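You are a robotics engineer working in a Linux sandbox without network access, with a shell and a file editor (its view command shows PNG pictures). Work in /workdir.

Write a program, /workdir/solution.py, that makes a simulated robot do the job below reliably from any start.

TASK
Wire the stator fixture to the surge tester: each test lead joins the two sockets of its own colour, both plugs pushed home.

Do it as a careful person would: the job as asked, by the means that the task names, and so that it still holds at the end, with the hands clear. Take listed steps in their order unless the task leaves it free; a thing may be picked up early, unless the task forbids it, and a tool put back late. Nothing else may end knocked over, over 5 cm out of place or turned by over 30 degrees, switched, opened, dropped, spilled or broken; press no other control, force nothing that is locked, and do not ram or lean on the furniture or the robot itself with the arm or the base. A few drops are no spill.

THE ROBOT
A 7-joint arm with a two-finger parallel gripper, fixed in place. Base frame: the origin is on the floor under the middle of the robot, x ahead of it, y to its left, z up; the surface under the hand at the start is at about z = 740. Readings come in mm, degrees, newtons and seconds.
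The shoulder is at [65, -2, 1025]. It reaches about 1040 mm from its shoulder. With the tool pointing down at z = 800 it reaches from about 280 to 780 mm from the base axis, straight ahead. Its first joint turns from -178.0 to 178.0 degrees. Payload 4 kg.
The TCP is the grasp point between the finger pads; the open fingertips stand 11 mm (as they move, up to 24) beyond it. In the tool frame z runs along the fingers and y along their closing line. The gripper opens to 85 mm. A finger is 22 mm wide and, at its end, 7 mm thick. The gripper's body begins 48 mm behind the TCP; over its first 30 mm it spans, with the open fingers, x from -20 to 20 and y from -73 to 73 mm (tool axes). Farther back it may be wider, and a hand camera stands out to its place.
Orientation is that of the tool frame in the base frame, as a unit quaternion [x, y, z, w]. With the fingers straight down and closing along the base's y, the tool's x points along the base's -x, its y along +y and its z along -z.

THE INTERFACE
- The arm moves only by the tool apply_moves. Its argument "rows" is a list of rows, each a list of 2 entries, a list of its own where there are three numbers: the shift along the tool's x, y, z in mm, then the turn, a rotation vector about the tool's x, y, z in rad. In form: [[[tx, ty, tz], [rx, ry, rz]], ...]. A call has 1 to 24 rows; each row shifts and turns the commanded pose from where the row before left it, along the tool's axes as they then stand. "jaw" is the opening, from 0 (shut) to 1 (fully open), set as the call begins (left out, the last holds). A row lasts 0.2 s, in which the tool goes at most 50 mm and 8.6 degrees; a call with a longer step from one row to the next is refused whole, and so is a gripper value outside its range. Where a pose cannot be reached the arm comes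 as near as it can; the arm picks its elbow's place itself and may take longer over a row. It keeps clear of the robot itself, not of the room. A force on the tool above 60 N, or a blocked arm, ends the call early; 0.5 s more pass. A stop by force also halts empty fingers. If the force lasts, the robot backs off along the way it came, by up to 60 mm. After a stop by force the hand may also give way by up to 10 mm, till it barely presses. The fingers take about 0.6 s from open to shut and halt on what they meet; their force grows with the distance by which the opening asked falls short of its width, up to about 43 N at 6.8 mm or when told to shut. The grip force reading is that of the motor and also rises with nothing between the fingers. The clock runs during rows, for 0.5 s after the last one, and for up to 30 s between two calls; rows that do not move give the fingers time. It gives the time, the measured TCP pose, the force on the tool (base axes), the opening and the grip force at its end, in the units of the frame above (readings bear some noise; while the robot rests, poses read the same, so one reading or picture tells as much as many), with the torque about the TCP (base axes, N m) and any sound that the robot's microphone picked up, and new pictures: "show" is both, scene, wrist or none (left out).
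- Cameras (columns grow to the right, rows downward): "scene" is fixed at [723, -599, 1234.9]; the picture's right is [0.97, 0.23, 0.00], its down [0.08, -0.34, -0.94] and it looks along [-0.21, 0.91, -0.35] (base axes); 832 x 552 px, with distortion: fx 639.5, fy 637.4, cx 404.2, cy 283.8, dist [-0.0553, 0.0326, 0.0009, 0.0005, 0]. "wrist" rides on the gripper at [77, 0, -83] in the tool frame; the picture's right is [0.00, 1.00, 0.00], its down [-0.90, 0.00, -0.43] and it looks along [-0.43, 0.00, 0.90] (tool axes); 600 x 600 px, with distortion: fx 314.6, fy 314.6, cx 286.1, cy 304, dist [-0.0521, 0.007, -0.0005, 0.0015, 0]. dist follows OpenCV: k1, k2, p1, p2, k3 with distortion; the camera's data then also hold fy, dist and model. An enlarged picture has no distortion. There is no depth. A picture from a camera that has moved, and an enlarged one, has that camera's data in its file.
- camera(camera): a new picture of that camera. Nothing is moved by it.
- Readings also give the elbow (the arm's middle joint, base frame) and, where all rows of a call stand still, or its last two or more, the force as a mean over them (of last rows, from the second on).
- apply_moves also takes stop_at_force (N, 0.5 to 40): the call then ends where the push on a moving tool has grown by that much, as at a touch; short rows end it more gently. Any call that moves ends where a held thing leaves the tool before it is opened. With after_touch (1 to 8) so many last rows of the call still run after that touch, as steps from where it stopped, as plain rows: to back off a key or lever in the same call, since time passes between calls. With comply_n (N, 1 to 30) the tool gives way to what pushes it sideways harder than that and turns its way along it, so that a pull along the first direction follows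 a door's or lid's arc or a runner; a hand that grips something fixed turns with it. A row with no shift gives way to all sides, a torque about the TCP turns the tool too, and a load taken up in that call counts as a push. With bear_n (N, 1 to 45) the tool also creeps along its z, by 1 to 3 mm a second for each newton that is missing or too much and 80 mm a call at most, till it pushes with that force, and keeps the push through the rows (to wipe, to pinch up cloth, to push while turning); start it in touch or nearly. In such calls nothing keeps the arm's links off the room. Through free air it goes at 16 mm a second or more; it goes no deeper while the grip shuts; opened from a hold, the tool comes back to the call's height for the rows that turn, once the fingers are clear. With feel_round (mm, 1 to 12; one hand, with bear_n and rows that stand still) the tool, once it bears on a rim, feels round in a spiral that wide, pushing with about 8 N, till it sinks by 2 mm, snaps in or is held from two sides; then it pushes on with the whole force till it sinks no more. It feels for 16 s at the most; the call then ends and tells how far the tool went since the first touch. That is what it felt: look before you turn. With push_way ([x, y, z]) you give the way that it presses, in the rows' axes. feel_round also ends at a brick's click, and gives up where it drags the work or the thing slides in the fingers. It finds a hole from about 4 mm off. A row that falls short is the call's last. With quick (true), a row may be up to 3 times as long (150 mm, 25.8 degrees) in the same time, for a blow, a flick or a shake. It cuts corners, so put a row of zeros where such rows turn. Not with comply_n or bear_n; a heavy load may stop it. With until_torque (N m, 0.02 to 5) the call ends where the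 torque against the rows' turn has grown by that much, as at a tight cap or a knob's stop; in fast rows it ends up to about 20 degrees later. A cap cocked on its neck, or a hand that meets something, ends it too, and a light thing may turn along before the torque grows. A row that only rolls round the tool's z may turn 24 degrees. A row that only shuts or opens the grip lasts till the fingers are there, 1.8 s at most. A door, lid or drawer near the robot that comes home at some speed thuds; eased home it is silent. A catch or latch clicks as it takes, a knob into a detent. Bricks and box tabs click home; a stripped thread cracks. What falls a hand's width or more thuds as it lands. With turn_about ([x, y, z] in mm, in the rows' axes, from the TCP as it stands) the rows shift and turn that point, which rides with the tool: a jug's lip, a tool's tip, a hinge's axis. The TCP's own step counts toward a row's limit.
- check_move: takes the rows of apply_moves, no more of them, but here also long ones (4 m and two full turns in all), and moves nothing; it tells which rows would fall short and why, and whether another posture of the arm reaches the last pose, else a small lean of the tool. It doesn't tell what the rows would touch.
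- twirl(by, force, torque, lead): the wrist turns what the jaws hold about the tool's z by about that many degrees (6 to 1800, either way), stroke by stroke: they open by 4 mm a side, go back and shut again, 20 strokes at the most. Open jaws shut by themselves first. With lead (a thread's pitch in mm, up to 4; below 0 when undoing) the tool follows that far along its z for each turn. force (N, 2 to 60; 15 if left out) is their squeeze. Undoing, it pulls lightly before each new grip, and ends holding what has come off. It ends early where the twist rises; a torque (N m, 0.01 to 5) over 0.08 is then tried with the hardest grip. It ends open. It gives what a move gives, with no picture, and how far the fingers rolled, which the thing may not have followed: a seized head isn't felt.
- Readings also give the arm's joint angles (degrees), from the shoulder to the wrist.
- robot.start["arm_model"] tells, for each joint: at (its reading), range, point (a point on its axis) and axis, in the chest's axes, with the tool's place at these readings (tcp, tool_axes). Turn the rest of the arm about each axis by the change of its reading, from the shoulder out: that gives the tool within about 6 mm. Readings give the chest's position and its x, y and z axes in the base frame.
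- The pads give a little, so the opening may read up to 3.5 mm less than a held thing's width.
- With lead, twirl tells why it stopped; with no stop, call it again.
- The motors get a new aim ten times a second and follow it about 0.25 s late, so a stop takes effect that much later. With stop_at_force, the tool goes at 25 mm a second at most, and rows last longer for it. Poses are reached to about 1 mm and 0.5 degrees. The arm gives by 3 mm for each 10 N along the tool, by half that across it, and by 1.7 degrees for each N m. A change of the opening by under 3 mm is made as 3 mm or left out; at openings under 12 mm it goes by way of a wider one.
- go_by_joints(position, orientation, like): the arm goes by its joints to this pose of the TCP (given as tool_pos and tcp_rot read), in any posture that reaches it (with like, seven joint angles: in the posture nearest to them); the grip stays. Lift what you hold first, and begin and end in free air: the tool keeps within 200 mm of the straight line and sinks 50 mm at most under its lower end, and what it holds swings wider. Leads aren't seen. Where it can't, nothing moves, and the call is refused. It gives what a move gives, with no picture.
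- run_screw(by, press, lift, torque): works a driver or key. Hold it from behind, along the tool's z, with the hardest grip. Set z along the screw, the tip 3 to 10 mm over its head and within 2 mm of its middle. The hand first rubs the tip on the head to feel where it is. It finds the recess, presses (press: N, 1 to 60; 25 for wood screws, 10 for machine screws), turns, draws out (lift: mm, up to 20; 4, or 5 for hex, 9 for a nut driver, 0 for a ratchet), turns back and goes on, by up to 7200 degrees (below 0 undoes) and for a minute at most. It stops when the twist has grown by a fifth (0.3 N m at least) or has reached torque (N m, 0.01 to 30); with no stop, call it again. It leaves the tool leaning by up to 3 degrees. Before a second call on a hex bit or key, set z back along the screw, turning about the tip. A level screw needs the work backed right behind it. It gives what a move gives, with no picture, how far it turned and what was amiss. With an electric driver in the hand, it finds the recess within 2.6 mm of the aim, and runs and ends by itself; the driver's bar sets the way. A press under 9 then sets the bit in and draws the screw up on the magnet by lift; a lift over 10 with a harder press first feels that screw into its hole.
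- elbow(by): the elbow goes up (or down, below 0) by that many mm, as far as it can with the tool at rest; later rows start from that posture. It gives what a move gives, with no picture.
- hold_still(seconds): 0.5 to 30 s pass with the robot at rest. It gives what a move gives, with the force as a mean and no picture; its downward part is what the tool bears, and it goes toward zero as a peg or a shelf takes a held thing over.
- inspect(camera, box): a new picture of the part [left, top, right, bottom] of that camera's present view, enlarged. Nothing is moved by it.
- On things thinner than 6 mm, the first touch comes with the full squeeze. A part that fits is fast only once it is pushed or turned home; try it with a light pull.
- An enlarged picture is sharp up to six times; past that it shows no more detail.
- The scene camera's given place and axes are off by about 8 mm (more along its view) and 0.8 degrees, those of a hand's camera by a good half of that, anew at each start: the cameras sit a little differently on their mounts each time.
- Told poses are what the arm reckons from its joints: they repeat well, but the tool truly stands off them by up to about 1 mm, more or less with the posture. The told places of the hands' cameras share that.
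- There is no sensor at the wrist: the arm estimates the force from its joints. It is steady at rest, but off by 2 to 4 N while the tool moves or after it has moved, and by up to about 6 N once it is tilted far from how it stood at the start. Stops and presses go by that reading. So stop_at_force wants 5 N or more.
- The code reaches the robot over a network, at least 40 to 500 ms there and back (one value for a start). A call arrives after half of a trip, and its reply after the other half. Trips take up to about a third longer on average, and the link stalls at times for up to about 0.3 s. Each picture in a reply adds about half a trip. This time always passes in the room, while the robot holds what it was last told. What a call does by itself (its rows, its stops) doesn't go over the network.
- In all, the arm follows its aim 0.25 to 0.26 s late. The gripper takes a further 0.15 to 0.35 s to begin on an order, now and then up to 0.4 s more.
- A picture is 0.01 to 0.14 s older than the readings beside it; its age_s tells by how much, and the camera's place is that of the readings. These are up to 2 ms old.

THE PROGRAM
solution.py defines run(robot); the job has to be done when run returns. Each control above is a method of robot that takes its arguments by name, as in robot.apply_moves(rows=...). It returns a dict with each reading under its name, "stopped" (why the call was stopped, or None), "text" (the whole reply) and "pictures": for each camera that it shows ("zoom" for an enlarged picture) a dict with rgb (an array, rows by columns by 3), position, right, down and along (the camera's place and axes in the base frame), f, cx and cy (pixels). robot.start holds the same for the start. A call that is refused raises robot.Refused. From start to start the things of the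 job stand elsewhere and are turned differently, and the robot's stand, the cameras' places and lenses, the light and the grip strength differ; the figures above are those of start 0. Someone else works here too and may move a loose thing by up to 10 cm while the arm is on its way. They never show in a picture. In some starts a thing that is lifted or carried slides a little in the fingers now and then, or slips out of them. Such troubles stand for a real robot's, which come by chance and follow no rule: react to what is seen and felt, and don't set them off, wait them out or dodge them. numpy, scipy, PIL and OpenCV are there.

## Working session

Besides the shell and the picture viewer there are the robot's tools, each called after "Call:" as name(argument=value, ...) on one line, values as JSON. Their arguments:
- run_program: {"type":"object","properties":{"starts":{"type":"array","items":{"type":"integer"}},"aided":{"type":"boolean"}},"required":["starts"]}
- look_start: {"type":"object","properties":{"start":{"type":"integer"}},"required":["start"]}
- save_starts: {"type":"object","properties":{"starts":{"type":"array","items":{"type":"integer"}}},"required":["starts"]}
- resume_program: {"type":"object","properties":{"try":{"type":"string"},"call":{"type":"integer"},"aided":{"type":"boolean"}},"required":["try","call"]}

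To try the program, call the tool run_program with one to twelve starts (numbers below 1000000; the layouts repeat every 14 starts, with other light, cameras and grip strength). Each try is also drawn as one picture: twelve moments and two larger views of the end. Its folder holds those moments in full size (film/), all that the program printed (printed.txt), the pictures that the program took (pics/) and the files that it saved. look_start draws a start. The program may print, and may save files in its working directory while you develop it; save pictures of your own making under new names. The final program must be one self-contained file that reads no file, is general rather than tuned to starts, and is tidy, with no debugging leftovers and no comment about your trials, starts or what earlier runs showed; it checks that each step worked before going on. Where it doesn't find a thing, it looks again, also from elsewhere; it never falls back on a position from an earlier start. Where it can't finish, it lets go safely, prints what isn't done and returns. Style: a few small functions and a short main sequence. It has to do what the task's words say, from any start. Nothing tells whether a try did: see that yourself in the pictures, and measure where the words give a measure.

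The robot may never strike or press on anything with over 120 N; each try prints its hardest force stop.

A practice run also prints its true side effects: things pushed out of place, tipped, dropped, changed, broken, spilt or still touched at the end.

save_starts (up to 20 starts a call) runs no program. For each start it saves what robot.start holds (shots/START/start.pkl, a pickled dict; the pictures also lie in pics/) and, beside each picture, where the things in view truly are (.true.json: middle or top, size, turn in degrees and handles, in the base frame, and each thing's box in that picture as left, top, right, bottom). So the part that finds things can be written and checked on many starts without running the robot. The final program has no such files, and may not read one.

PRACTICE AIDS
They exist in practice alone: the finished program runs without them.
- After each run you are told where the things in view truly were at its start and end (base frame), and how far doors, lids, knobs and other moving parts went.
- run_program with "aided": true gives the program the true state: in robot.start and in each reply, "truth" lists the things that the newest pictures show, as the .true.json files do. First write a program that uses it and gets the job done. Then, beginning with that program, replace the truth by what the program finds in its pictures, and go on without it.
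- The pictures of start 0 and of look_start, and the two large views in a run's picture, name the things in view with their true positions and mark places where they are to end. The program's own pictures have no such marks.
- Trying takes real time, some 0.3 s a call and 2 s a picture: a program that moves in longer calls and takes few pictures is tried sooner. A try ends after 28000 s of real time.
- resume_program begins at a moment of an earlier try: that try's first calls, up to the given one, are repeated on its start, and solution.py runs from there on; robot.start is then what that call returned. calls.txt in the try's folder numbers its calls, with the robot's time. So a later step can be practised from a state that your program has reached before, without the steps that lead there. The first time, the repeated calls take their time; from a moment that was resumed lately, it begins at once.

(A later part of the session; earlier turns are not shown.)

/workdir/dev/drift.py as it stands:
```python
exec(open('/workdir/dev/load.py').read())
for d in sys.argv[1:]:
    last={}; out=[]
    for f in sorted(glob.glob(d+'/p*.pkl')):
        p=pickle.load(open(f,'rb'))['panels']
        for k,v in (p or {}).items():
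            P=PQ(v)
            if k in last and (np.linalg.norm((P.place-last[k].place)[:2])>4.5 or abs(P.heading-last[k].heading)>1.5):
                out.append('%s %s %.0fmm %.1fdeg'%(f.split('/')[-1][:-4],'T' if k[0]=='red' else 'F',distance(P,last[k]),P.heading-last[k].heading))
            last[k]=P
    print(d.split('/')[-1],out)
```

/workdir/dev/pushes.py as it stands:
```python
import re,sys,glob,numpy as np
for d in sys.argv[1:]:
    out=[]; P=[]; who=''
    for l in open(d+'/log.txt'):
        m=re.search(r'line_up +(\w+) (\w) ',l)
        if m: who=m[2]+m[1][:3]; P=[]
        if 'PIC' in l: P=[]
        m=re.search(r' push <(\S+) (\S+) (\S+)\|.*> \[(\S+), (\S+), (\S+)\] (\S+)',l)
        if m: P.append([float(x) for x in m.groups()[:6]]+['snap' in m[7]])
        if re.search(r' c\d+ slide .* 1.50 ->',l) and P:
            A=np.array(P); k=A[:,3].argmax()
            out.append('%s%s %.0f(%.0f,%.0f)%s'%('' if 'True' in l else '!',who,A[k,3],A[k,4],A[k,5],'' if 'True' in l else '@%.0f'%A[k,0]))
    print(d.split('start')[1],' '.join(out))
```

Call:
run_program(starts=[312,326,307,321,300,301,302,303,304,305,306,310])

```text
start 312: the program ran to its end; ended at 732 s after 461 calls; force stops 0; side effects: none; picture: runs/028_start312/film.png
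truly, at the start (base frame, mm): blue test lead middle [135.0, 632.0, 743.0]; blue test plug middle [241.0, 684.0, 746.0], turned -79.0 degrees; blue test plug middle [253.0, 625.0, 746.0], turned -79.0 degrees; green test lead middle [228.0, 335.0, 743.0]; green test plug middle [235.0, 454.0, 746.0], turned -18.0 degrees; green test plug middle [292.0, 435.0, 746.0], turned -18.0 degrees; red test lead middle [323.0, 277.0, 743.0]; red test plug middle [380.0, 379.0, 746.0], turned -43.0 degrees; red test plug middle [425.0, 338.0, 746.0], turned -43.0 degrees; black test lead middle [376.0, 207.0, 743.0]; black test plug middle [468.0, 282.0, 746.0], turned -67.0 degrees; black test plug middle [492.0, 227.0, 746.0], turned -67.0 degrees; yellow test lead middle [662.0, 54.0, 743.0]; yellow test plug middle [653.0, 172.0, 746.0], turned -11.0 degrees; yellow test plug middle [712.0, 161.0, 746.0], turned -11.0 degrees; surge tester middle [423.0, 518.0, 815.0], turned -45.0 degrees
truly, at the end (base frame, mm): blue test lead middle [359.0, 345.0, 777.0]; blue test plug middle [482.0, 353.0, 788.0], turned -46.0 degrees; blue test plug middle [372.0, 467.0, 788.0], turned -45.0 degrees; green test lead middle [430.0, 289.0, 768.0]; green test plug middle [557.0, 276.0, 788.0], turned -46.0 degrees; green test plug middle [424.0, 416.0, 788.0], turned -44.0 degrees; red test lead middle [354.0, 363.0, 764.0]; red test plug middle [322.0, 518.0, 788.0], turned -44.0 degrees; red test plug middle [507.0, 327.0, 788.0], turned -46.0 degrees; black test lead middle [428.0, 286.0, 766.0]; black test plug middle [398.0, 442.0, 788.0], turned -45.0 degrees; black test plug middle [582.0, 250.0, 788.0], turned -46.0 degrees; yellow test lead middle [383.0, 340.0, 778.0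]; yellow test plug middle [532.0, 301.0, 788.0], turned -46.0 degrees; yellow test plug middle [347.0, 493.0, 788.0], turned -44.0 degrees; surge tester middle [423.0, 518.0, 815.0], turned -45.0 degrees
END done 10 sim 731.1 real 2517

start 326: the program ran to its end; ended at 728 s after 452 calls; force stops 0; side effects: none; picture: runs/028_start326/film.png
truly, at the start (base frame, mm): blue test lead middle [135.0, 632.0, 743.0]; blue test plug middle [241.0, 684.0, 746.0], turned -79.0 degrees; blue test plug middle [253.0, 625.0, 746.0], turned -79.0 degrees; green test lead middle [228.0, 335.0, 743.0]; green test plug middle [235.0, 454.0, 746.0], turned -18.0 degrees; green test plug middle [292.0, 435.0, 746.0], turned -18.0 degrees; red test lead middle [323.0, 277.0, 743.0]; red test plug middle [380.0, 379.0, 746.0], turned -43.0 degrees; red test plug middle [425.0, 338.0, 746.0], turned -43.0 degrees; black test lead middle [376.0, 207.0, 743.0]; black test plug middle [468.0, 282.0, 746.0], turned -67.0 degrees; black test plug middle [492.0, 227.0, 746.0], turned -67.0 degrees; yellow test lead middle [662.0, 54.0, 743.0]; yellow test plug middle [653.0, 172.0, 746.0], turned -11.0 degrees; yellow test plug middle [712.0, 161.0, 746.0], turned -11.0 degrees; surge tester middle [423.0, 518.0, 815.0], turned -45.0 degrees
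truly, at the end (base frame, mm): blue test lead middle [361.0, 347.0, 776.0]; blue test plug middle [482.0, 353.0, 788.0], turned -46.0 degrees; blue test plug middle [372.0, 467.0, 788.0], turned -45.0 degrees; green test lead middle [430.0, 292.0, 772.0]; green test plug middle [557.0, 276.0, 788.0], turned -47.0 degrees; green test plug middle [424.0, 416.0, 788.0], turned -44.0 degrees; red test lead middle [354.0, 363.0, 764.0]; red test plug middle [322.0, 518.0, 788.0], turned -45.0 degrees; red test plug middle [507.0, 327.0, 788.0], turned -46.0 degrees; black test lead middle [428.0, 285.0, 765.0]; black test plug middle [398.0, 442.0, 788.0], turned -45.0 degrees; black test plug middle [582.0, 249.0, 788.0], turned -47.0 degrees; yellow test lead middle [383.0, 337.0, 773.0]; yellow test plug middle [532.0, 301.0, 788.0], turned -46.0 degrees; yellow test plug middle [347.0, 493.0, 788.0], turned -44.0 degrees; surge tester middle [423.0, 518.0, 815.0], turned -45.0 degrees
END done 10 sim 727.4 real 2399

start 307: the program ran to its end; ended at 1102 s after 522 calls; force stops 0; side effects: none; picture: runs/028_start307/film.png
truly, at the start (base frame, mm): blue test lead middle [122.0, 511.0, 743.0]; blue test plug middle [193.0, 605.0, 746.0], turned -52.0 degrees; blue test plug middle [230.0, 558.0, 746.0], turned -52.0 degrees; green test lead middle [176.0, 385.0, 743.0]; green test plug middle [239.0, 485.0, 746.0], turned -47.0 degrees; green test plug middle [280.0, 441.0, 746.0], turned -47.0 degrees; red test lead middle [235.0, 251.0, 743.0]; red test plug middle [304.0, 352.0, 746.0], turned -48.0 degrees; red test plug middle [341.0, 298.0, 746.0], turned -49.0 degrees; black test lead middle [368.0, 223.0, 743.0];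 black test plug middle [428.0, 325.0, 746.0], turned -40.0 degrees; black test plug middle [467.0, 284.0, 746.0], turned -46.0 degrees; yellow test lead middle [624.0, 171.0, 743.0]; yellow test plug middle [730.0, 224.0, 746.0], turned -78.0 degrees; yellow test plug middle [742.0, 165.0, 746.0], turned -79.0 degrees
truly, at the end (base frame, mm): blue test lead middle [400.0, 360.0, 777.0]; blue test plug middle [533.0, 393.0, 788.0], turned -48.0 degrees; blue test plug middle [372.0, 467.0, 788.0], turned -45.0 degrees; green test lead middle [471.0, 311.0, 772.0]; green test plug middle [424.0, 416.0, 788.0], turned -45.0 degrees; green test plug middle [606.0, 313.0, 788.0], turned 132.0 degrees; red test lead middle [386.0, 379.0, 771.0]; red test plug middle [322.0, 518.0, 788.0], turned -44.0 degrees; red test plug middle [557.0, 367.0, 788.0], turned -48.0 degrees; black test lead middle [460.0, 303.0, 764.0]; black test plug middle [398.0, 442.0, 788.0], turned -45.0 degrees; black test plug middle [630.0, 287.0, 788.0], turned -48.0 degrees; yellow test lead middle [413.0, 357.0, 780.0]; yellow test plug middle [581.0, 340.0, 788.0], turned -48.0 degrees; yellow test plug middle [347.0, 493.0, 788.0], turned -45.0 degrees; stator fixture middle [671.0, 421.0, 781.0], turned -48.0 degrees
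Trying again: the plug does not lie as it was seen.
END done 10 sim 1099.8 real 3047

start 321: the simulator could not run this start; take another

start 300: the program ran to its end; ended at 1109 s after 607 calls; force stops 0; side effects: none; picture: runs/028_start300/film.png
truly, at the start (base frame, mm): blue test lead middle [161.0, 407.0, 741.0]; blue test plug middle [208.0, 514.0, 746.0], turned -39.0 degrees; blue test plug middle [256.0, 478.0, 747.0], turned -40.0 degrees; green test lead middle [244.0, 468.0, 751.0]; green test plug middle [316.0, 563.0, 746.0], turned -73.0 degrees; green test plug middle [334.0, 506.0, 746.0], turned -73.0 degrees; red test lead middle [325.0, 384.0, 743.0]; red test plug middle [388.0, 483.0, 746.0], turned -47.0 degrees; red test plug middle [429.0, 439.0, 746.0], turned -47.0 degrees; black test lead middle [416.0, 218.0, 743.0]; black test plug middle [452.0, 331.0, 746.0], turned -32.0 degrees; black test plug middle [503.0, 299.0, 746.0], turned -32.0 degrees; yellow test lead middle [583.0, 19.0, 743.0]; yellow test plug middle [605.0, 136.0, 746.0], turned -25.0 degrees; yellow test plug middle [659.0, 110.0, 746.0], turned -25.0 degrees
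truly, at the end (base frame, mm): blue test lead middle [446.0, 414.0, 776.0]; blue test plug middle [443.0, 538.0, 788.0], turned -45.0 degrees; blue test plug middle [541.0, 402.0, 788.0], turned -47.0 degrees; green test lead middle [490.0, 369.0, 780.0]; green test plug middle [615.0, 323.0, 788.0], turned -47.0 degrees; green test plug middle [494.0, 487.0, 788.0], turned -45.0 degrees; red test lead middle [419.0, 427.0, 763.0]; red test plug middle [392.0, 589.0, 788.0], turned -44.0 degrees; red test plug middle [565.0, 375.0, 788.0], turned -47.0 degrees; black test lead middle [493.0, 348.0, 765.0]; black test plug middle [469.0, 513.0, 788.0], turned -45.0 degrees; black test plug middle [639.0, 297.0, 788.0], turned -47.0 degrees; yellow test lead middle [445.0, 402.0, 778.0]; yellow test plug middle [589.0, 348.0, 788.0], turned -47.0 degrees; yellow test plug middle [418.0, 564.0, 788.0], turned -44.0 degrees; stator fixture middle [678.0, 432.0, 781.0], turned -47.0 degrees
Trying again: the move was cut short.
Trying again: the move was cut short.
Trying again: the fingers do not hold the barrel.
Trying again: the plug does not lie as it was seen.
Trying again: the plug does not lie as it was seen.
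END done 10 sim 1106.6 real 3248

start 301: the program ran to its end; ended at 676 s after 388 calls; force stops 0; side effects: none; picture: runs/028_start301/film.png
truly, at the start (base frame, mm): blue test lead middle [286.0, 517.0, 743.0]; blue test plug middle [329.0, 627.0, 746.0], turned -36.0 degrees; blue test plug middle [377.0, 592.0, 746.0], turned -36.0 degrees; green test lead middle [282.0, 386.0, 743.0]; green test plug middle [339.0, 490.0, 746.0], turned -44.0 degrees; green test plug middle [383.0, 448.0, 746.0], turned -44.0 degrees; red test lead middle [422.0, 218.0, 743.0]; red test plug middle [470.0, 325.0, 746.0], turned -39.0 degrees; red test plug middle [517.0, 288.0, 746.0], turned -39.0 degrees; black test lead middle [521.0, 41.0, 743.0]; black test plug middle [595.0, 133.0, 746.0], turned -53.0 degrees; black test plug middle [631.0, 85.0, 746.0], turned -53.0 degrees; yellow test lead middle [646.0, -12.0, 743.0]; yellow test plug middle [730.0, 71.0, 746.0], turned -60.0 degrees; yellow test plug middle [760.0, 19.0, 746.0], turned -60.0 degrees
truly, at the end (base frame, mm): blue test lead middle [504.0, 272.0, 776.0]; blue test plug middle [631.0, 267.0, 788.0], turned -54.0 degrees; blue test plug middle [516.0, 397.0, 788.0], turned -44.0 degrees; green test lead middle [565.0, 211.0, 773.0]; green test plug middle [695.0, 180.0, 788.0], turned -54.0 degrees; green test plug middle [567.0, 346.0, 788.0], turned -44.0 degrees; red test lead middle [497.0, 288.0, 764.0]; red test plug middle [464.0, 446.0, 788.0], turned -44.0 degrees; red test plug middle [652.0, 238.0, 788.0], turned -54.0 degrees; black test lead middle [565.0, 207.0, 765.0]; black test plug middle [541.0, 371.0, 788.0], turned -44.0 degrees; black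 test plug middle [716.0, 151.0, 788.0], turned -54.0 degrees; yellow test lead middle [525.0, 265.0, 776.0]; yellow test plug middle [674.0, 209.0, 788.0], turned -54.0 degrees; yellow test plug middle [490.0, 422.0, 788.0], turned -44.0 degrees; stator fixture middle [772.0, 280.0, 781.0], turned -54.0 degrees
END done 10 sim 674.6 real 2250

start 302: the program ran to its end; ended at 866 s after 553 calls; force stops 0; side effects: none; picture: runs/028_start302/film.png
truly, at the start (base frame, mm): blue test lead middle [213.0, 641.0, 743.0]; blue test plug middle [298.0, 722.0, 746.0], turned -62.0 degrees; blue test plug middle [327.0, 669.0, 746.0], turned -62.0 degrees; green test lead middle [269.0, 400.0, 743.0]; green test plug middle [339.0, 496.0, 746.0], turned -51.0 degrees; green test plug middle [377.0, 449.0, 746.0], turned -51.0 degrees; red test lead middle [360.0, 364.0, 743.0]; red test plug middle [448.0, 443.0, 746.0], turned -63.0 degrees; red test plug middle [475.0, 389.0, 746.0], turned -63.0 degrees; black test lead middle [524.0, 126.0, 743.0]; black test plug middle [528.0, 244.0, 746.0], turned -17.0 degrees; black test plug middle [586.0, 227.0, 746.0], turned -17.0 degrees; yellow test lead middle [685.0, 154.0, 743.0]; yellow test plug middle [793.0, 202.0, 746.0], turned -80.0 degrees; yellow test plug middle [803.0, 143.0, 746.0], turned -80.0 degrees; surge tester middle [529.0, 553.0, 815.0], turned -45.0 degrees
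truly, at the end (base frame, mm): blue test lead middle [480.0, 399.0, 768.0]; blue test plug middle [599.0, 419.0, 788.0], turned -64.0 degrees; blue test plug middle [497.0, 510.0, 788.0], turned -38.0 degrees; green test lead middle [536.0, 351.0, 768.0]; green test plug middle [554.0, 465.0, 788.0], turned -38.0 degrees; green test plug middle [646.0, 322.0, 788.0], turned -64.0 degrees; red test lead middle [462.0, 404.0, 763.0]; red test plug middle [441.0, 555.0, 788.0], turned -38.0 degrees; red test plug middle [615.0, 387.0, 788.0], turned -64.0 degrees; black test lead middle [531.0, 345.0, 775.0]; black test plug middle [663.0, 290.0, 788.0], turned -64.0 degrees; black test plug middle [526.0, 488.0, 788.0], turned -38.0 degrees; yellow test lead middle [490.0, 393.0, 777.0]; yellow test plug middle [631.0, 355.0, 788.0], turned -64.0 degrees; yellow test plug middle [469.0, 532.0, 788.0], turned -38.0 degrees; surge tester middle [541.0, 566.0, 815.0], turned -38.0 degrees
Trying again: the plug did not snap home.
Trying again: the move was cut short.
END done 10 sim 865.2 real 2824

start 303: the program ran to its end; ended at 822 s after 471 calls; force stops 0; side effects: none; picture: runs/028_start303/film.png
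truly, at the start (base frame, mm): blue test lead middle [387.0, 186.0, 743.0]; blue test plug middle [501.0, 216.0, 746.0], turned -90.0 degrees; blue test plug middle [501.0, 156.0, 746.0], turned -90.0 degrees; green test lead middle [373.0, -34.0, 743.0]; green test plug middle [470.0, 32.0, 746.0], turned -70.0 degrees; green test plug middle [490.0, -24.0, 746.0], turned -70.0 degrees; red test lead middle [328.0, -58.0, 744.0]; red test plug middle [444.0, -73.0, 747.0], turned -112.0 degrees; red test plug middle [420.0, -135.0, 746.0], turned -115.0 degrees; black test lead middle [368.0, -354.0, 743.0]; black test plug middle [486.0, -357.0, 746.0], turned -107.0 degrees; black test plug middle [469.0, -415.0, 746.0], turned -107.0 degrees; yellow test lead middle [356.0, -463.0, 743.0]; yellow test plug middle [471.0, -489.0, 746.0], turned -118.0 degrees; yellow test plug middle [444.0, -542.0, 746.0], turned -118.0 degrees
truly, at the end (base frame, mm): blue test lead middle [468.0, -177.0, 778.0]; blue test plug middle [577.0, -257.0, 788.0], turned -100.0 degrees; blue test plug middle [544.0, -85.0, 788.0], turned -89.0 degrees; green test lead middle [471.0, -260.0, 777.0]; green test plug middle [546.0, -157.0, 788.0], turned -88.0 degrees; green test plug middle [559.0, -364.0, 788.0], turned 80.0 degrees; red test lead middle [474.0, -153.0, 767.0]; red test plug middle [544.0, -13.0, 788.0], turned -88.0 degrees; red test plug middle [571.0, -293.0, 788.0], turned -100.0 degrees; black test lead middle [479.0, -257.0, 770.0]; black test plug middle [554.0, -399.0, 788.0], turned -100.0 degrees; black test plug middle [547.0, -121.0, 788.0], turned -88.0 degrees; yellow test lead middle [480.0, -188.0, 786.0]; yellow test plug middle [566.0, -328.0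, 788.0], turned -100.0 degrees; yellow test plug middle [545.0, -49.0, 788.0], turned -88.0 degrees; stator fixture middle [685.0, -348.0, 781.0], turned -99.0 degrees
Trying again: the plug did not snap home.
END done 10 sim 820.7 real 2706

start 304: the simulator could not run this start; take another

start 305: the program ran to its end; ended at 860 s after 453 calls; force stops 0; side effects: none; picture: runs/028_start305/film.png
truly, at the start (base frame, mm): blue test lead middle [421.0, 35.0, 743.0]; blue test plug middle [532.0, 74.0, 746.0], turned -86.0 degrees; blue test plug middle [537.0, 14.0, 746.0], turned -86.0 degrees; green test lead middle [330.0, -27.0, 743.0]; green test plug middle [447.0, -40.0, 746.0], turned -111.0 degrees; green test plug middle [426.0, -96.0, 746.0], turned -111.0 degrees; red test lead middle [392.0, -249.0, 743.0]; red test plug middle [487.0, -180.0, 746.0], turned -69.0 degrees; red test plug middle [509.0, -236.0, 746.0], turned -69.0 degrees; black test lead middle [325.0, -342.0, 743.0]; black test plug middle [430.0, -287.0, 746.0], turned -77.0 degrees; black test plug middle [443.0, -345.0, 746.0], turned -77.0 degrees; yellow test lead middle [237.0, -501.0, 740.0]; yellow test plug middle [352.0, -477.0, 746.0], turned -93.0 degrees; yellow test plug middle [349.0, -537.0, 746.0], turned -93.0 degrees
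truly, at the end (base frame, mm): blue test lead middle [493.0, -224.0, 770.0]; blue test plug middle [609.0, -297.0, 788.0], turned -110.0 degrees; blue test plug middle [544.0, -133.0, 788.0], turned -90.0 degrees; green test lead middle [478.0, -301.0, 764.0]; green test plug middle [573.0, -399.0, 788.0], turned -110.0 degrees; green test plug middle [544.0, -205.0, 788.0], turned -89.0 degrees; red test lead middle [497.0, -187.0, 767.0]; red test plug middle [597.0, -331.0, 788.0], turned -110.0 degrees; red test plug middle [544.0, -61.0, 788.0], turned -90.0 degrees; black test lead middle [463.0, -296.0, 765.0]; black test plug middle [544.0, -169.0, 788.0], turned -90.0 degrees; black test plug middle [561.0, -433.0, 788.0], turned -110.0 degrees; yellow test lead middle [481.0, -229.0, 777.0]; yellow test plug middle [585.0, -365.0, 788.0], turned -110.0 degrees; yellow test plug middle [544.0, -97.0, 788.0], turned -90.0 degrees; surge tester middle [615.0, -133.0, 815.0], turned -90.0 degrees
END done 10 sim 858.1 real 2603

start 306: the program ran to its end; ended at 608 s after 400 calls; force stops 0; side effects: none; picture: runs/028_start306/film.png
truly, at the start (base frame, mm): blue test lead middle [251.0, 542.0, 743.0]; blue test plug middle [354.0, 598.0, 746.0], turned -76.0 degrees; blue test plug middle [369.0, 540.0, 746.0], turned -76.0 degrees; green test lead middle [278.0, 251.0, 743.0]; green test plug middle [346.0, 348.0, 746.0], turned -50.0 degrees; green test plug middle [384.0, 302.0, 746.0], turned -50.0 degrees; red test lead middle [423.0, 157.0, 743.0]; red test plug middle [454.0, 271.0, 746.0], turned -30.0 degrees; red test plug middle [506.0, 241.0, 746.0], turned -30.0 degrees; black test lead middle [592.0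, 15.0, 743.0]; black test plug middle [665.0, 108.0, 746.0], turned -53.0 degrees; black test plug middle [701.0, 61.0, 746.0], turned -53.0 degrees; yellow test lead middle [596.0, -182.0, 741.0]; yellow test plug middle [651.0, -78.0, 746.0], turned -43.0 degrees; yellow test plug middle [695.0, -118.0, 746.0], turned -43.0 degrees
truly, at the end (base frame, mm): blue test lead middle [513.0, 219.0, 773.0]; blue test plug middle [642.0, 248.0, 788.0], turned -59.0 degrees; blue test plug middle [514.0, 326.0, 788.0], turned -45.0 degrees; green test lead middle [560.0, 159.0, 770.0]; green test plug middle [697.0, 155.0, 788.0], turned -60.0 degrees; green test plug middle [565.0, 275.0, 788.0], turned -45.0 degrees; red test lead middle [496.0, 235.0, 765.0]; red test plug middle [463.0, 377.0, 788.0], turned -45.0 degrees; red test plug middle [660.0, 217.0, 788.0], turned -59.0 degrees; black test lead middle [572.0, 169.0, 772.0]; black test plug middle [714.0, 124.0, 788.0], turned -60.0 degrees; black test plug middle [540.0, 301.0, 788.0], turned -45.0 degrees; yellow test lead middle [528.0, 203.0, 770.0]; yellow test plug middle [678.0, 186.0, 788.0], turned -59.0 degrees; yellow test plug middle [488.0, 351.0, 788.0], turned -44.0 degrees; surge tester middle [564.0, 376.0, 815.0], turned -45.0 degrees
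END done 10 sim 607.3 real 2229

start 310: the program ran to its end; ended at 625 s after 409 calls; force stops 0; side effects: none; picture: runs/028_start310/film.png
truly, at the start (base frame, mm): blue test lead middle [175.0, 506.0, 743.0]; blue test plug middle [238.0, 605.0, 746.0], turned -47.0 degrees; blue test plug middle [279.0, 561.0, 746.0], turned -47.0 degrees; green test lead middle [251.0, 372.0, 743.0]; green test plug middle [273.0, 488.0, 746.0], turned -26.0 degrees; green test plug middle [327.0, 462.0, 746.0], turned -26.0 degrees; red test lead middle [276.0, 268.0, 743.0]; red test plug middle [357.0, 354.0, 746.0], turned -58.0 degrees; red test plug middle [389.0, 303.0, 746.0], turned -58.0 degrees; black test lead middle [499.0, -20.0, 744.0]; black test plug middle [472.0, 95.0, 746.0], turned 2.0 degrees; black test plug middle [532.0, 93.0, 747.0], turned -9.0 degrees; yellow test lead middle [534.0, -18.0, 744.0]; yellow test plug middle [631.0, 50.0, 746.0], turned -69.0 degrees; yellow test plug middle [650.0, -6.0, 746.0], turned -67.0 degrees; surge tester middle [493.0, 447.0, 815.0], turned -45.0 degrees
truly, at the end (base frame, mm): blue test lead middle [442.0, 285.0, 773.0]; blue test plug middle [569.0, 305.0, 788.0], turned -58.0 degrees; blue test plug middle [443.0, 397.0, 788.0], turned -45.0 degrees; green test lead middle [488.0, 242.0, 772.0]; green test plug middle [628.0, 215.0, 788.0], turned -58.0 degrees; green test plug middle [493.0, 345.0, 788.0], turned -46.0 degrees; red test lead middle [425.0, 300.0, 764.0]; red test plug middle [392.0, 447.0, 788.0], turned -45.0 degrees; red test plug middle [588.0, 274.0, 788.0], turned -57.0 degrees; black test lead middle [490.0, 218.0, 765.0]; black test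 plug middle [469.0, 371.0, 788.0], turned -45.0 degrees; black test plug middle [648.0, 184.0, 788.0], turned -57.0 degrees; yellow test lead middle [465.0, 283.0, 779.0]; yellow test plug middle [418.0, 421.0, 788.0], turned -44.0 degrees; yellow test plug middle [608.0, 245.0, 788.0], turned -57.0 degrees; stator fixture middle [710.0, 311.0, 781.0], turned -57.0 degrees
END done 10 sim 624.0 real 2241
```

```bash
cd /workdir; python dev/drift.py runs/028_start3{02,03,00,07} | cut -c1-220; python dev/pushes.py runs/028_start3* | cut -c1-220 | tail -30; grep -h "STOP" runs/028_start*/log.txt | wc -l; grep -c "STOP" runs/028_start*/log.txt
```

```text
028_start302 ['p038_read_panel T 19mm 6.8deg']
028_start303 []
028_start300 ['p009_hover F 5mm -0.4deg']
028_start307 []
300 Tred 16(0,-1) Fred 13(-0,1) Fbla 12(0,0) Tbla 12(0,-1) Tgre 14(1,-1) Fgre 13(-0,0) Tblu 12(-1,1) !Tblu 19(-2,-3)@-1 Tblu 13(0,1) Fblu 13(0,1) Fyel 13(-1,0) Tyel 13(1,-1)
301 Tred 12(0,-1) Fred 15(0,-2) Fbla 15(-1,-1) Tbla 11(-1,1) Tgre 11(-1,0) Fgre 13(-1,-1) Fyel 12(-2,-2) Tyel 13(0,-1) Tblu 13(-1,-1) Fblu 13(-1,-1)
302 Tred 14(2,-1) Fred 12(-0,-1) Tgre 11(1,-1) Fgre 14(-1,-1) Fbla 12(-2,-0) !Tbla 3(0,-2)@-3 Tbla 13(-1,-1) Fbla 12(-1,1) Tblu 12(-0,1) Fblu 16(-1,-1) Fyel 15(1,-0) Tyel 13(-1,1)
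303 Tred 10(-1,1) Fred 11(1,-1) Fbla 14(-3,-0) Tbla 14(-0,-0) Tgre 12(-1,-0) Tgre 14(-1,2) Fgre 12(-2,-1) Fyel 10(-2,-1) Tyel 12(-0,-1) !Tblu 11(-4,2)@1 Fblu 12(1,2)
304 Tred 11(2,-2) Fred 14(-2,1) Fbla 12(-1,2) Fbla 13(1,1) Tbla 14(-1,1) Tgre 12(3,-2)
305 Fred 14(0,-1) Fred 12(-1,-1) Tred 12(-0,-0) Fbla 10(-0,1) Tbla 14(-1,-2) Tgre 11(1,1) Fgre 13(-1,-1) Tblu 10(-1,1) Fblu 14(-1,-0) Fyel 12(-2,-1) Tyel 12(0,-1)
306 Tred 15(-1,0) Fred 14(0,-2) Fbla 9(-1,-1) Tbla 15(-0,2) Tgre 11(-1,0) Fgre 11(-1,-1) Fyel 13(0,-0) Tyel 12(-0,-1) Tblu 14(-1,-1) Fblu 13(-1,-1)
307 Tbla 12(1,-3) Fbla 10(-0,-2) Tred 16(2,-2) Fred 14(2,-2) Tgre 12(0,1) Tgre 13(-0,-1) Fgre 12(-1,-2) Tblu 12(2,1) Fblu 13(-0,-2) Fyel 14(-2,-0) Tyel 10(-2,-1) !Tyel 15(-1,-1)@-10 !Tyel 12(-1,-2)@-9
310 Tred 12(1,-0) Fred 12(1,-0) Fbla 14(0,0) Tbla 14(-1,1) Tgre 12(-1,-2) Fgre 15(-1,-0) Fyel 14(-0,-1) Tyel 12(-1,-0) Tblu 14(-0,0) Fblu 14(-0,2)
312 Fred 14(-1,-2) Tred 11(1,-3) Fbla 13(0,-1) Tbla 16(1,-0) Tgre 13(0,1) Fgre 13(0,-1) Tgre 16(0,0) Fyel 12(-0,-2) Tyel 13(2,-1) Tblu 13(1,0) Fblu 12(-1,-1)
321 Tbla 15(-0,-0) Fbla 11(-1,-0) Tred 15(1,0) Fred 14(0,-4) Tgre 12(-0,-0) !Tgre 12(0,-0)@-0 Fgre 11(0,0)
326 Fred 13(0,-1) Tred 14(1,-2) Fbla 14(-1,-0) Tbla 14(-0,-2) Tgre 17(0,-2) Fgre 14(-1,-0) Tgre 12(2,-0) Fyel 13(-3,0) Tyel 13(-0,-1) Tblu 14(-2,2) Fblu 12(0,1)
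3
runs/028_start300/log.txt:2
runs/028_start301/log.txt:0
runs/028_start302/log.txt:1
runs/028_start303/log.txt:0
runs/028_start304/log.txt:0
runs/028_start305/log.txt:0
runs/028_start306/log.txt:0
runs/028_start307/log.txt:0
runs/028_start310/log.txt:0
runs/028_start312/log.txt:0
runs/028_start321/log.txt:0
runs/028_start326/log.txt:0
```

```bash
cd /workdir && grep -v "fit <\|PIC\| push " runs/028_start302/log.txt | cut -c1-210 | sed -n 1,140p | grep -n "SETBACK\|STOP\|HEARD\|pick\|seats\|slide" | cut -c1-230
```

```text
15:  33.3 c28 pick   red <459.4 448.3 746.4|0.0 0.2 26.7> <-25.1 0.0 20.8|180.0 25.0 180.0> -> <-13.7 0.1 29.5|180.0 -25.0 -179.7> J [60, 46, 8, 104, 34, 11, 120]
19:  61.4 c53   HEARD snap
20:  62.9 c54 slide  <436.0 562.8 788.4|0.0 -0.0 45.1> <-14.0 0.5 28.8|180.0 -24.9 -179.6> 1.50 -> [True 2.27 12.58] J 
25:  84.4 c69 pick   red <491.9 390.2 746.4|-0.0 0.0 3.8> <-25.1 0.0 20.8|180.0 25.0 180.0> -> <-13.7 0.3 29.0|-179.9 -25.2 179.7> J [60, 46, 10, 102, 38, 19, 95]
29: 110.9 c92   HEARD snap
30: 112.4 c93 slide  <626.0 392.3 788.3|-0.0 -0.0 26.1> <-13.9 -0.1 28.2|179.8 -25.4 -179.6> 1.50 -> [True 0.75 11.67] J 
35: 132.3 c107 pick   green <348.8 504.6 746.4|0.0 0.1 38.9> <-25.1 0.0 20.8|180.0 25.0 180.0> -> <-13.8 0.6 30.4|-179.4 -24.9 179.7> J [68, 44, 0, 107, 61, 14, 93]
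39: 163.2 c132   HEARD snap
40: 164.7 c133 slide  <537.6 460.7 788.7|0.0 -0.0 45.1> <-15.3 0.3 31.0|-179.4 -23.8 179.7> 1.50 -> [True 3.88 8.91] J 
46: 196.0 c148 pick   green <408.4 477.4 746.4|0.0 -0.1 118.3> <-25.1 0.0 20.8|180.0 25.0 180.0> -> <-13.4 0.3 29.2|-179.8 -25.3 179.9> J [58, 55, 32, 88, -65, 58, -56]
50: 228.5 c171   HEARD snap
51: 230.0 c172 slide  <657.5 327.7 788.5|-0.0 -0.0 26.3> <-14.8 -0.1 29.4|-179.8 -22.1 -179.9> 1.50 -> [True 2.98 9.03] J 
57: 250.5 c185 pick   black <589.5 241.2 746.5|-0.0 0.0 73.9> <-25.1 0.0 20.8|180.0 25.0 180.0> -> <-12.9 0.0 29.5|-179.8 -25.3 -179.8> J [44, 62, 59, 99, -88, 70, -57]
61: 277.2 c209   HEARD snap
62: 278.7 c210 slide  <672.9 295.5 788.7|-0.0 -0.0 26.3> <-13.1 0.5 29.5|-179.5 -24.8 179.5> 1.50 -> [True 2.72 6.89] J 
77: 317.0 c234 pick   black <518.5 327.5 746.5|-0.0 -0.0 76.8> <-25.1 0.0 20.8|180.0 25.0 180.0> -> <-13.9 0.1 29.8|179.8 -25.3 -179.7> J [60, 68, 82, 113, -92, 90, -51]
81: 346.3 c256 slide  <512.7 486.3 788.8|0.0 -0.0 45.3> <-17.2 0.0 34.4|179.3 -37.2 -178.9> 1.50 -> [False 3.18 0.92] J 
84: 358.4 c264 seats F {blue:None red:0.50 yellow:None green:1.00 black:1.50} [green red black]
87: 361.4 c268 seats T {red:0.00 yellow:None blue:None black:None green:1.00} [green red]
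97: 397.5 c290   HEARD pop
98: 402.0 c295 slide  <673.4 295.4 788.3|-0.0 -0.0 26.2> <-14.4 0.5 29.3|179.9 -24.9 -179.9> -3 -> [False -23.57 -1.29] J 
103: 472.0 c321   HEARD snap
104: 473.5 c322 slide  <532.4 498.1 788.8|0.0 -0.0 52.0> <-16.2 0.5 29.6|179.9 -19.9 -179.9> 1.50 -> [True 2.78 6.70] J 
111: 498.1 c337 pick   black <277.7 603.3 746.4|-0.0 0.1 110.7> <-25.1 0.0 20.8|180.0 25.0 180.0> -> <-13.9 0.1 29.8|-179.8 -25.0 180.0> J [23, 61, -59, 92, -131, -38, 19]
115: 540.6 c362   HEARD snap
116: 542.5 c363 slide  <673.5 295.5 788.4|-0.0 -0.0 26.2> <-14.4 0.4 30.8|-179.4 -23.7 179.1> 1.50 -> [True 3.96 9.80] J 
121: 565.0 c375 pick   yellow <805.6 204.6 746.4|-0.0 0.1 9.5> <-25.1 0.0 20.8|180.0 25.0 180.0> -> <-13.3 0.3 29.4|-179.9 -25.0 179.9> J [6, 63, -24, 65, -138, -35, -34]
122: 565.0 c376   STOP apply_moves stopped in row 1: the held thing left the tool; the commanded pose is now the measured one [-0.70 -1.90 -3.00] [783.50 200.00 801.30]
123: 567.0 c376 carry SETBACK the move was cut short <783.5 200.0 801.3|-179.9 24.8 -170.5> [5.50 60.60 -25.60 63.90 -139.40 -38.50 -32.30] 0.00
126: 579.8 c383 seats F {blue:None red:0.50 yellow:None green:1.00 black:-0.50} [green red black]
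129: 583.0 c387 seats T {red:0.00 yellow:None blue:None black:0.50 green:1.00} [green red black]
134: 596.7 c398 pick   blue <337.6 677.7 746.5|0.0 -0.0 27.8> <-25.1 0.0 20.8|180.0 25.0 180.0> -> <-14.7 0.5 29.6|-179.9 -24.7 -180.0> J [67, 63, -21, 64, -128, -49, -81]
138: 640.0 c423   HEARD snap
139: 641.8 c424 slide  <504.0 520.3 788.6|0.0 -0.0 52.0> <-17.1 0.4 30.5|-180.0 -22.8 -179.7> 1.50 -> [True 3.79 9.37] J 
```

```bash
cd /workdir && awk '$1>300 && $1<365' runs/028_start302/log.txt | cut -c1-190; echo; grep -n "Tblu\|False" runs/028_start303/log.txt | cut -c1-200
```

```text
 303.6 c227 travel -> None J [68, 56, 92, 97, -80, 94, -75]
 305.5 c229 PIC p034_pick
 305.5 c229   fit <-3.2 -0.5 -0.2|-0.0 0.1 -0.7> [0.67, 0.52]
 305.5 c229   fit <0.8 0.9 -0.0|0.0 -0.1 2.5> [0.4, 0.29]
 305.5 c229   fit <0.2 -0.8 -0.0|0.0 -0.0 0.6> [0.23, 0.17]
 305.5 c229   fit <0.0 -0.0 -0.1|-0.0 0.1 -0.0> [0.69, 0.54]
 317.0 c234 pick   black <518.5 327.5 746.5|-0.0 -0.0 76.8> <-25.1 0.0 20.8|180.0 25.0 180.0> -> <-13.9 0.1 29.8|179.8 -25.3 -179.7> J [60, 68, 82, 113, -92, 90, -51]
 327.7 c236 PIC p035_carry
 327.7 c236   fit <0.1 -0.3 1.0|0.0 -0.0 -0.1> [0.81, 1.0, 1.0, 0.83, 0.83]
 327.7 c236 carry   black T <-13.9 0.1 29.8|179.8 -25.3 -179.7> -> None J 
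 331.0 c238 PIC p036_line_up
 331.0 c238   fit <1.2 -0.3 0.9|-0.0 -1.6 0.9> [0.17, 0.29]
 331.0 c238   fit <0.8 -0.5 -0.2|0.0 1.1 0.6> [0.17, 0.25]
 331.0 c238   fit <-0.2 0.3 1.0|0.0 0.2 -0.3> [0.1, 0.21]
 331.0 c238   fit <1.7 -0.3 1.6|-0.0 -0.1 1.1> [0.12, 0.29]
 331.0 c238   fit <1.2 -0.5 1.1|0.0 1.3 0.9> [0.19, 0.25]
 331.0 c238   fit <0.3 -0.7 0.3|-0.0 -0.1 0.6> [0.1, 0.23]
 331.0 c238   fit <0.8 -0.4 0.4|-0.0 3.2 0.1> [0.17, 0.19]
 331.0 c238   fit <-0.2 -0.5 -0.4|-0.0 1.7 0.5> [0.17, 0.31]
 331.0 c238   fit <0.2 0.0 -0.1|-0.0 2.0 -0.6> [0.12, 0.38]
 331.0 c238 measure_hold  black <467.9 439.7 809.3|179.7 25.1 -134.8> <-13.9 0.1 29.8|179.8 -25.3 -179.7> -> <-17.2 0.0 34.4|179.3 -37.2 -178.9> J 
 331.0 c238   fit <-0.0 -0.1 0.3|-0.0 -0.0 0.0> [1.0]
 335.4 c242 line_up   black T <-13.9 0.1 29.8|179.8 -25.3 -179.7> -> [<512.7 486.3 788.8|0.0 -0.0 45.3> <-17.2 0.0 34.4|179.3 -37.2 -178.9>] J [92, 76, 83, 112, -116, 65, -103]
 335.4 c242 push <-16.7 -1.3 0.6|-0.1 -0.1 -0.0> [0.0, 0.0, 0.0] None 12.80
 336.1 c243 push <-15.5 -0.4 0.5|-0.3 1.0 0.0> [0.56, -0.99, -1.6] None 12.80
 336.9 c244 push <-14.4 -0.5 0.7|-0.2 1.2 -0.1> [1.54, -2.13, -3.1] None 12.80
 337.7 c245 push <-12.0 -0.1 0.3|0.5 1.3 -0.0> [2.11, -1.99, -3.3] None 12.80
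 338.4 c246 push <-10.7 0.1 0.6|-0.1 1.6 -0.4> [0.56, -0.43, -1.7] None 12.80
 339.2 c247 push <-9.6 -0.3 1.1|0.1 1.5 0.1> [-0.7, 0.57, -1.0] None 12.80
 339.9 c248 push <-7.6 -0.5 1.7|-0.4 1.5 0.1> [-0.57, -0.85, -2.7] None 12.80
 340.8 c249 push <-6.0 -0.2 2.0|2.5 3.6 -0.1> [1.77, -0.36, -2.0] None 12.80
 341.6 c250 push <-5.1 -0.2 1.9|-1.7 0.2 -0.2> [-0.63, 0.64, -0.2] None 13.20
 342.5 c251 push <-2.7 0.3 2.5|2.2 3.0 -0.1> [2.9, 0.06, -2.3] None 13.20
 343.3 c252 push <-1.4 0.3 2.4|-1.9 -0.2 -0.1> [-1.42, -0.13, -2.5] None 13.20
 344.0 c253 push <0.4 0.4 2.3|2.1 3.0 -0.0> [-3.04, -0.62, -1.3] None 13.20
 344.8 c254 push <1.6 0.2 2.3|-1.9 -0.0 -0.0> [-0.22, -1.2, -2.6] None 13.20
 345.5 c255 push <3.2 0.6 3.0|1.8 3.1 -0.1> [0.92, 0.21, -2.6] None 13.20
 346.3 c256 slide  <512.7 486.3 788.8|0.0 -0.0 45.3> <-17.2 0.0 34.4|179.3 -37.2 -178.9> 1.50 -> [False 3.18 0.92] J 
 358.4 c262 travel -> None J [80, 58, 96, 100, -78, 75, -122]
 358.4 c263 PIC p037_hover
 358.4 c263 look_over   [579.49, 329.3, 787.31] -> {black:[<508.0 480.5 746.5|-0.0 0.1 83.0>] blue:[] yellow:[<816.2 145.1 746.5|0.0 0.2 7.2> <806.1 204.0 746.4|0.0 0.2 6.7>]} J 
 358.4 c264 PIC p038_read_panel
 358.4 c264   fit <-0.4 0.5 0.9|-0.0 -0.0 0.1> [1.0, 0.81, 1.0, 0.81, 0.77]
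 358.4 c264 seats F {blue:None red:0.50 yellow:None green:1.00 black:1.50} [green red black]
 361.4 c266 travel -> None J [96, 58, 96, 100, -78, 76, -123]
 361.4 c267 PIC p039_hover
 361.4 c267 look_over   [460.78, 464.75, 788.05] -> {black:[<507.4 480.7 746.5|-0.0 0.1 83.1>] blue:[<337.1 677.7 746.4|-0.0 -0.0 29.6> <308.3 731.7 746.5|0.0 -0.0 30.8>] yellow:[]} J 
 361.4 c268 PIC p040_read_panel
 361.4 c268   fit <-0.5 -0.2 1.2|0.0 -0.0 0.1> [0.81, 1.0, 1.0, 1.0, 0.81]
 361.4 c268 seats T {red:0.00 yellow:None blue:None black:None green:1.00} [green red]
 363.4 c270 travel -> None J [90, 60, 93, 92, -80, 77, -127]
 363.4 c271 PIC p041_hover
 363.4 c271 look_over   [507.37, 480.74, 746.45] -> {black:[<508.0 481.7 746.4|0.0 0.0 83.6>] blue:[<337.2 677.4 746.4|-0.0 -0.0 29.9>] yellow:[]} J 
 363.4 c271 choose   black [<508.0 481.7 746.4|0.0 0.0 83.6>] -> None J 

268: 364.2 c239 slide  <557.0 -156.0 787.9|0.0 -0.0 0.6> <-13.9 -0.0 29.0|179.6 -24.7 -179.8> -3 -> [False -23.51 -2.71] J 
486: 719.2 c416 slide  <557.5 -84.3 787.8|0.0 -0.0 1.3> <-16.4 0.5 31.2|-179.7 -23.7 179.9> 1.50 -> [False 3.10 9.05] J 
```

```bash
cd /workdir && python - <<'E'
import cv2,numpy as np,glob
t=[]
for n in (34,35,36,39):
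    f=glob.glob('runs/028_start302/p%03d_*.jpg'%n)[0]
    im=cv2.imread(f); im=np.clip(im*(150/max(60,np.percentile(im,70))),0,255).astype(np.uint8)
    t.append(cv2.resize(im[::-1,::-1],(500,500)))
cv2.imwrite('v/m.png',np.vstack([np.hstack(t[:2]),np.hstack(t[2:])]))
E
```

```text
(no output)
```

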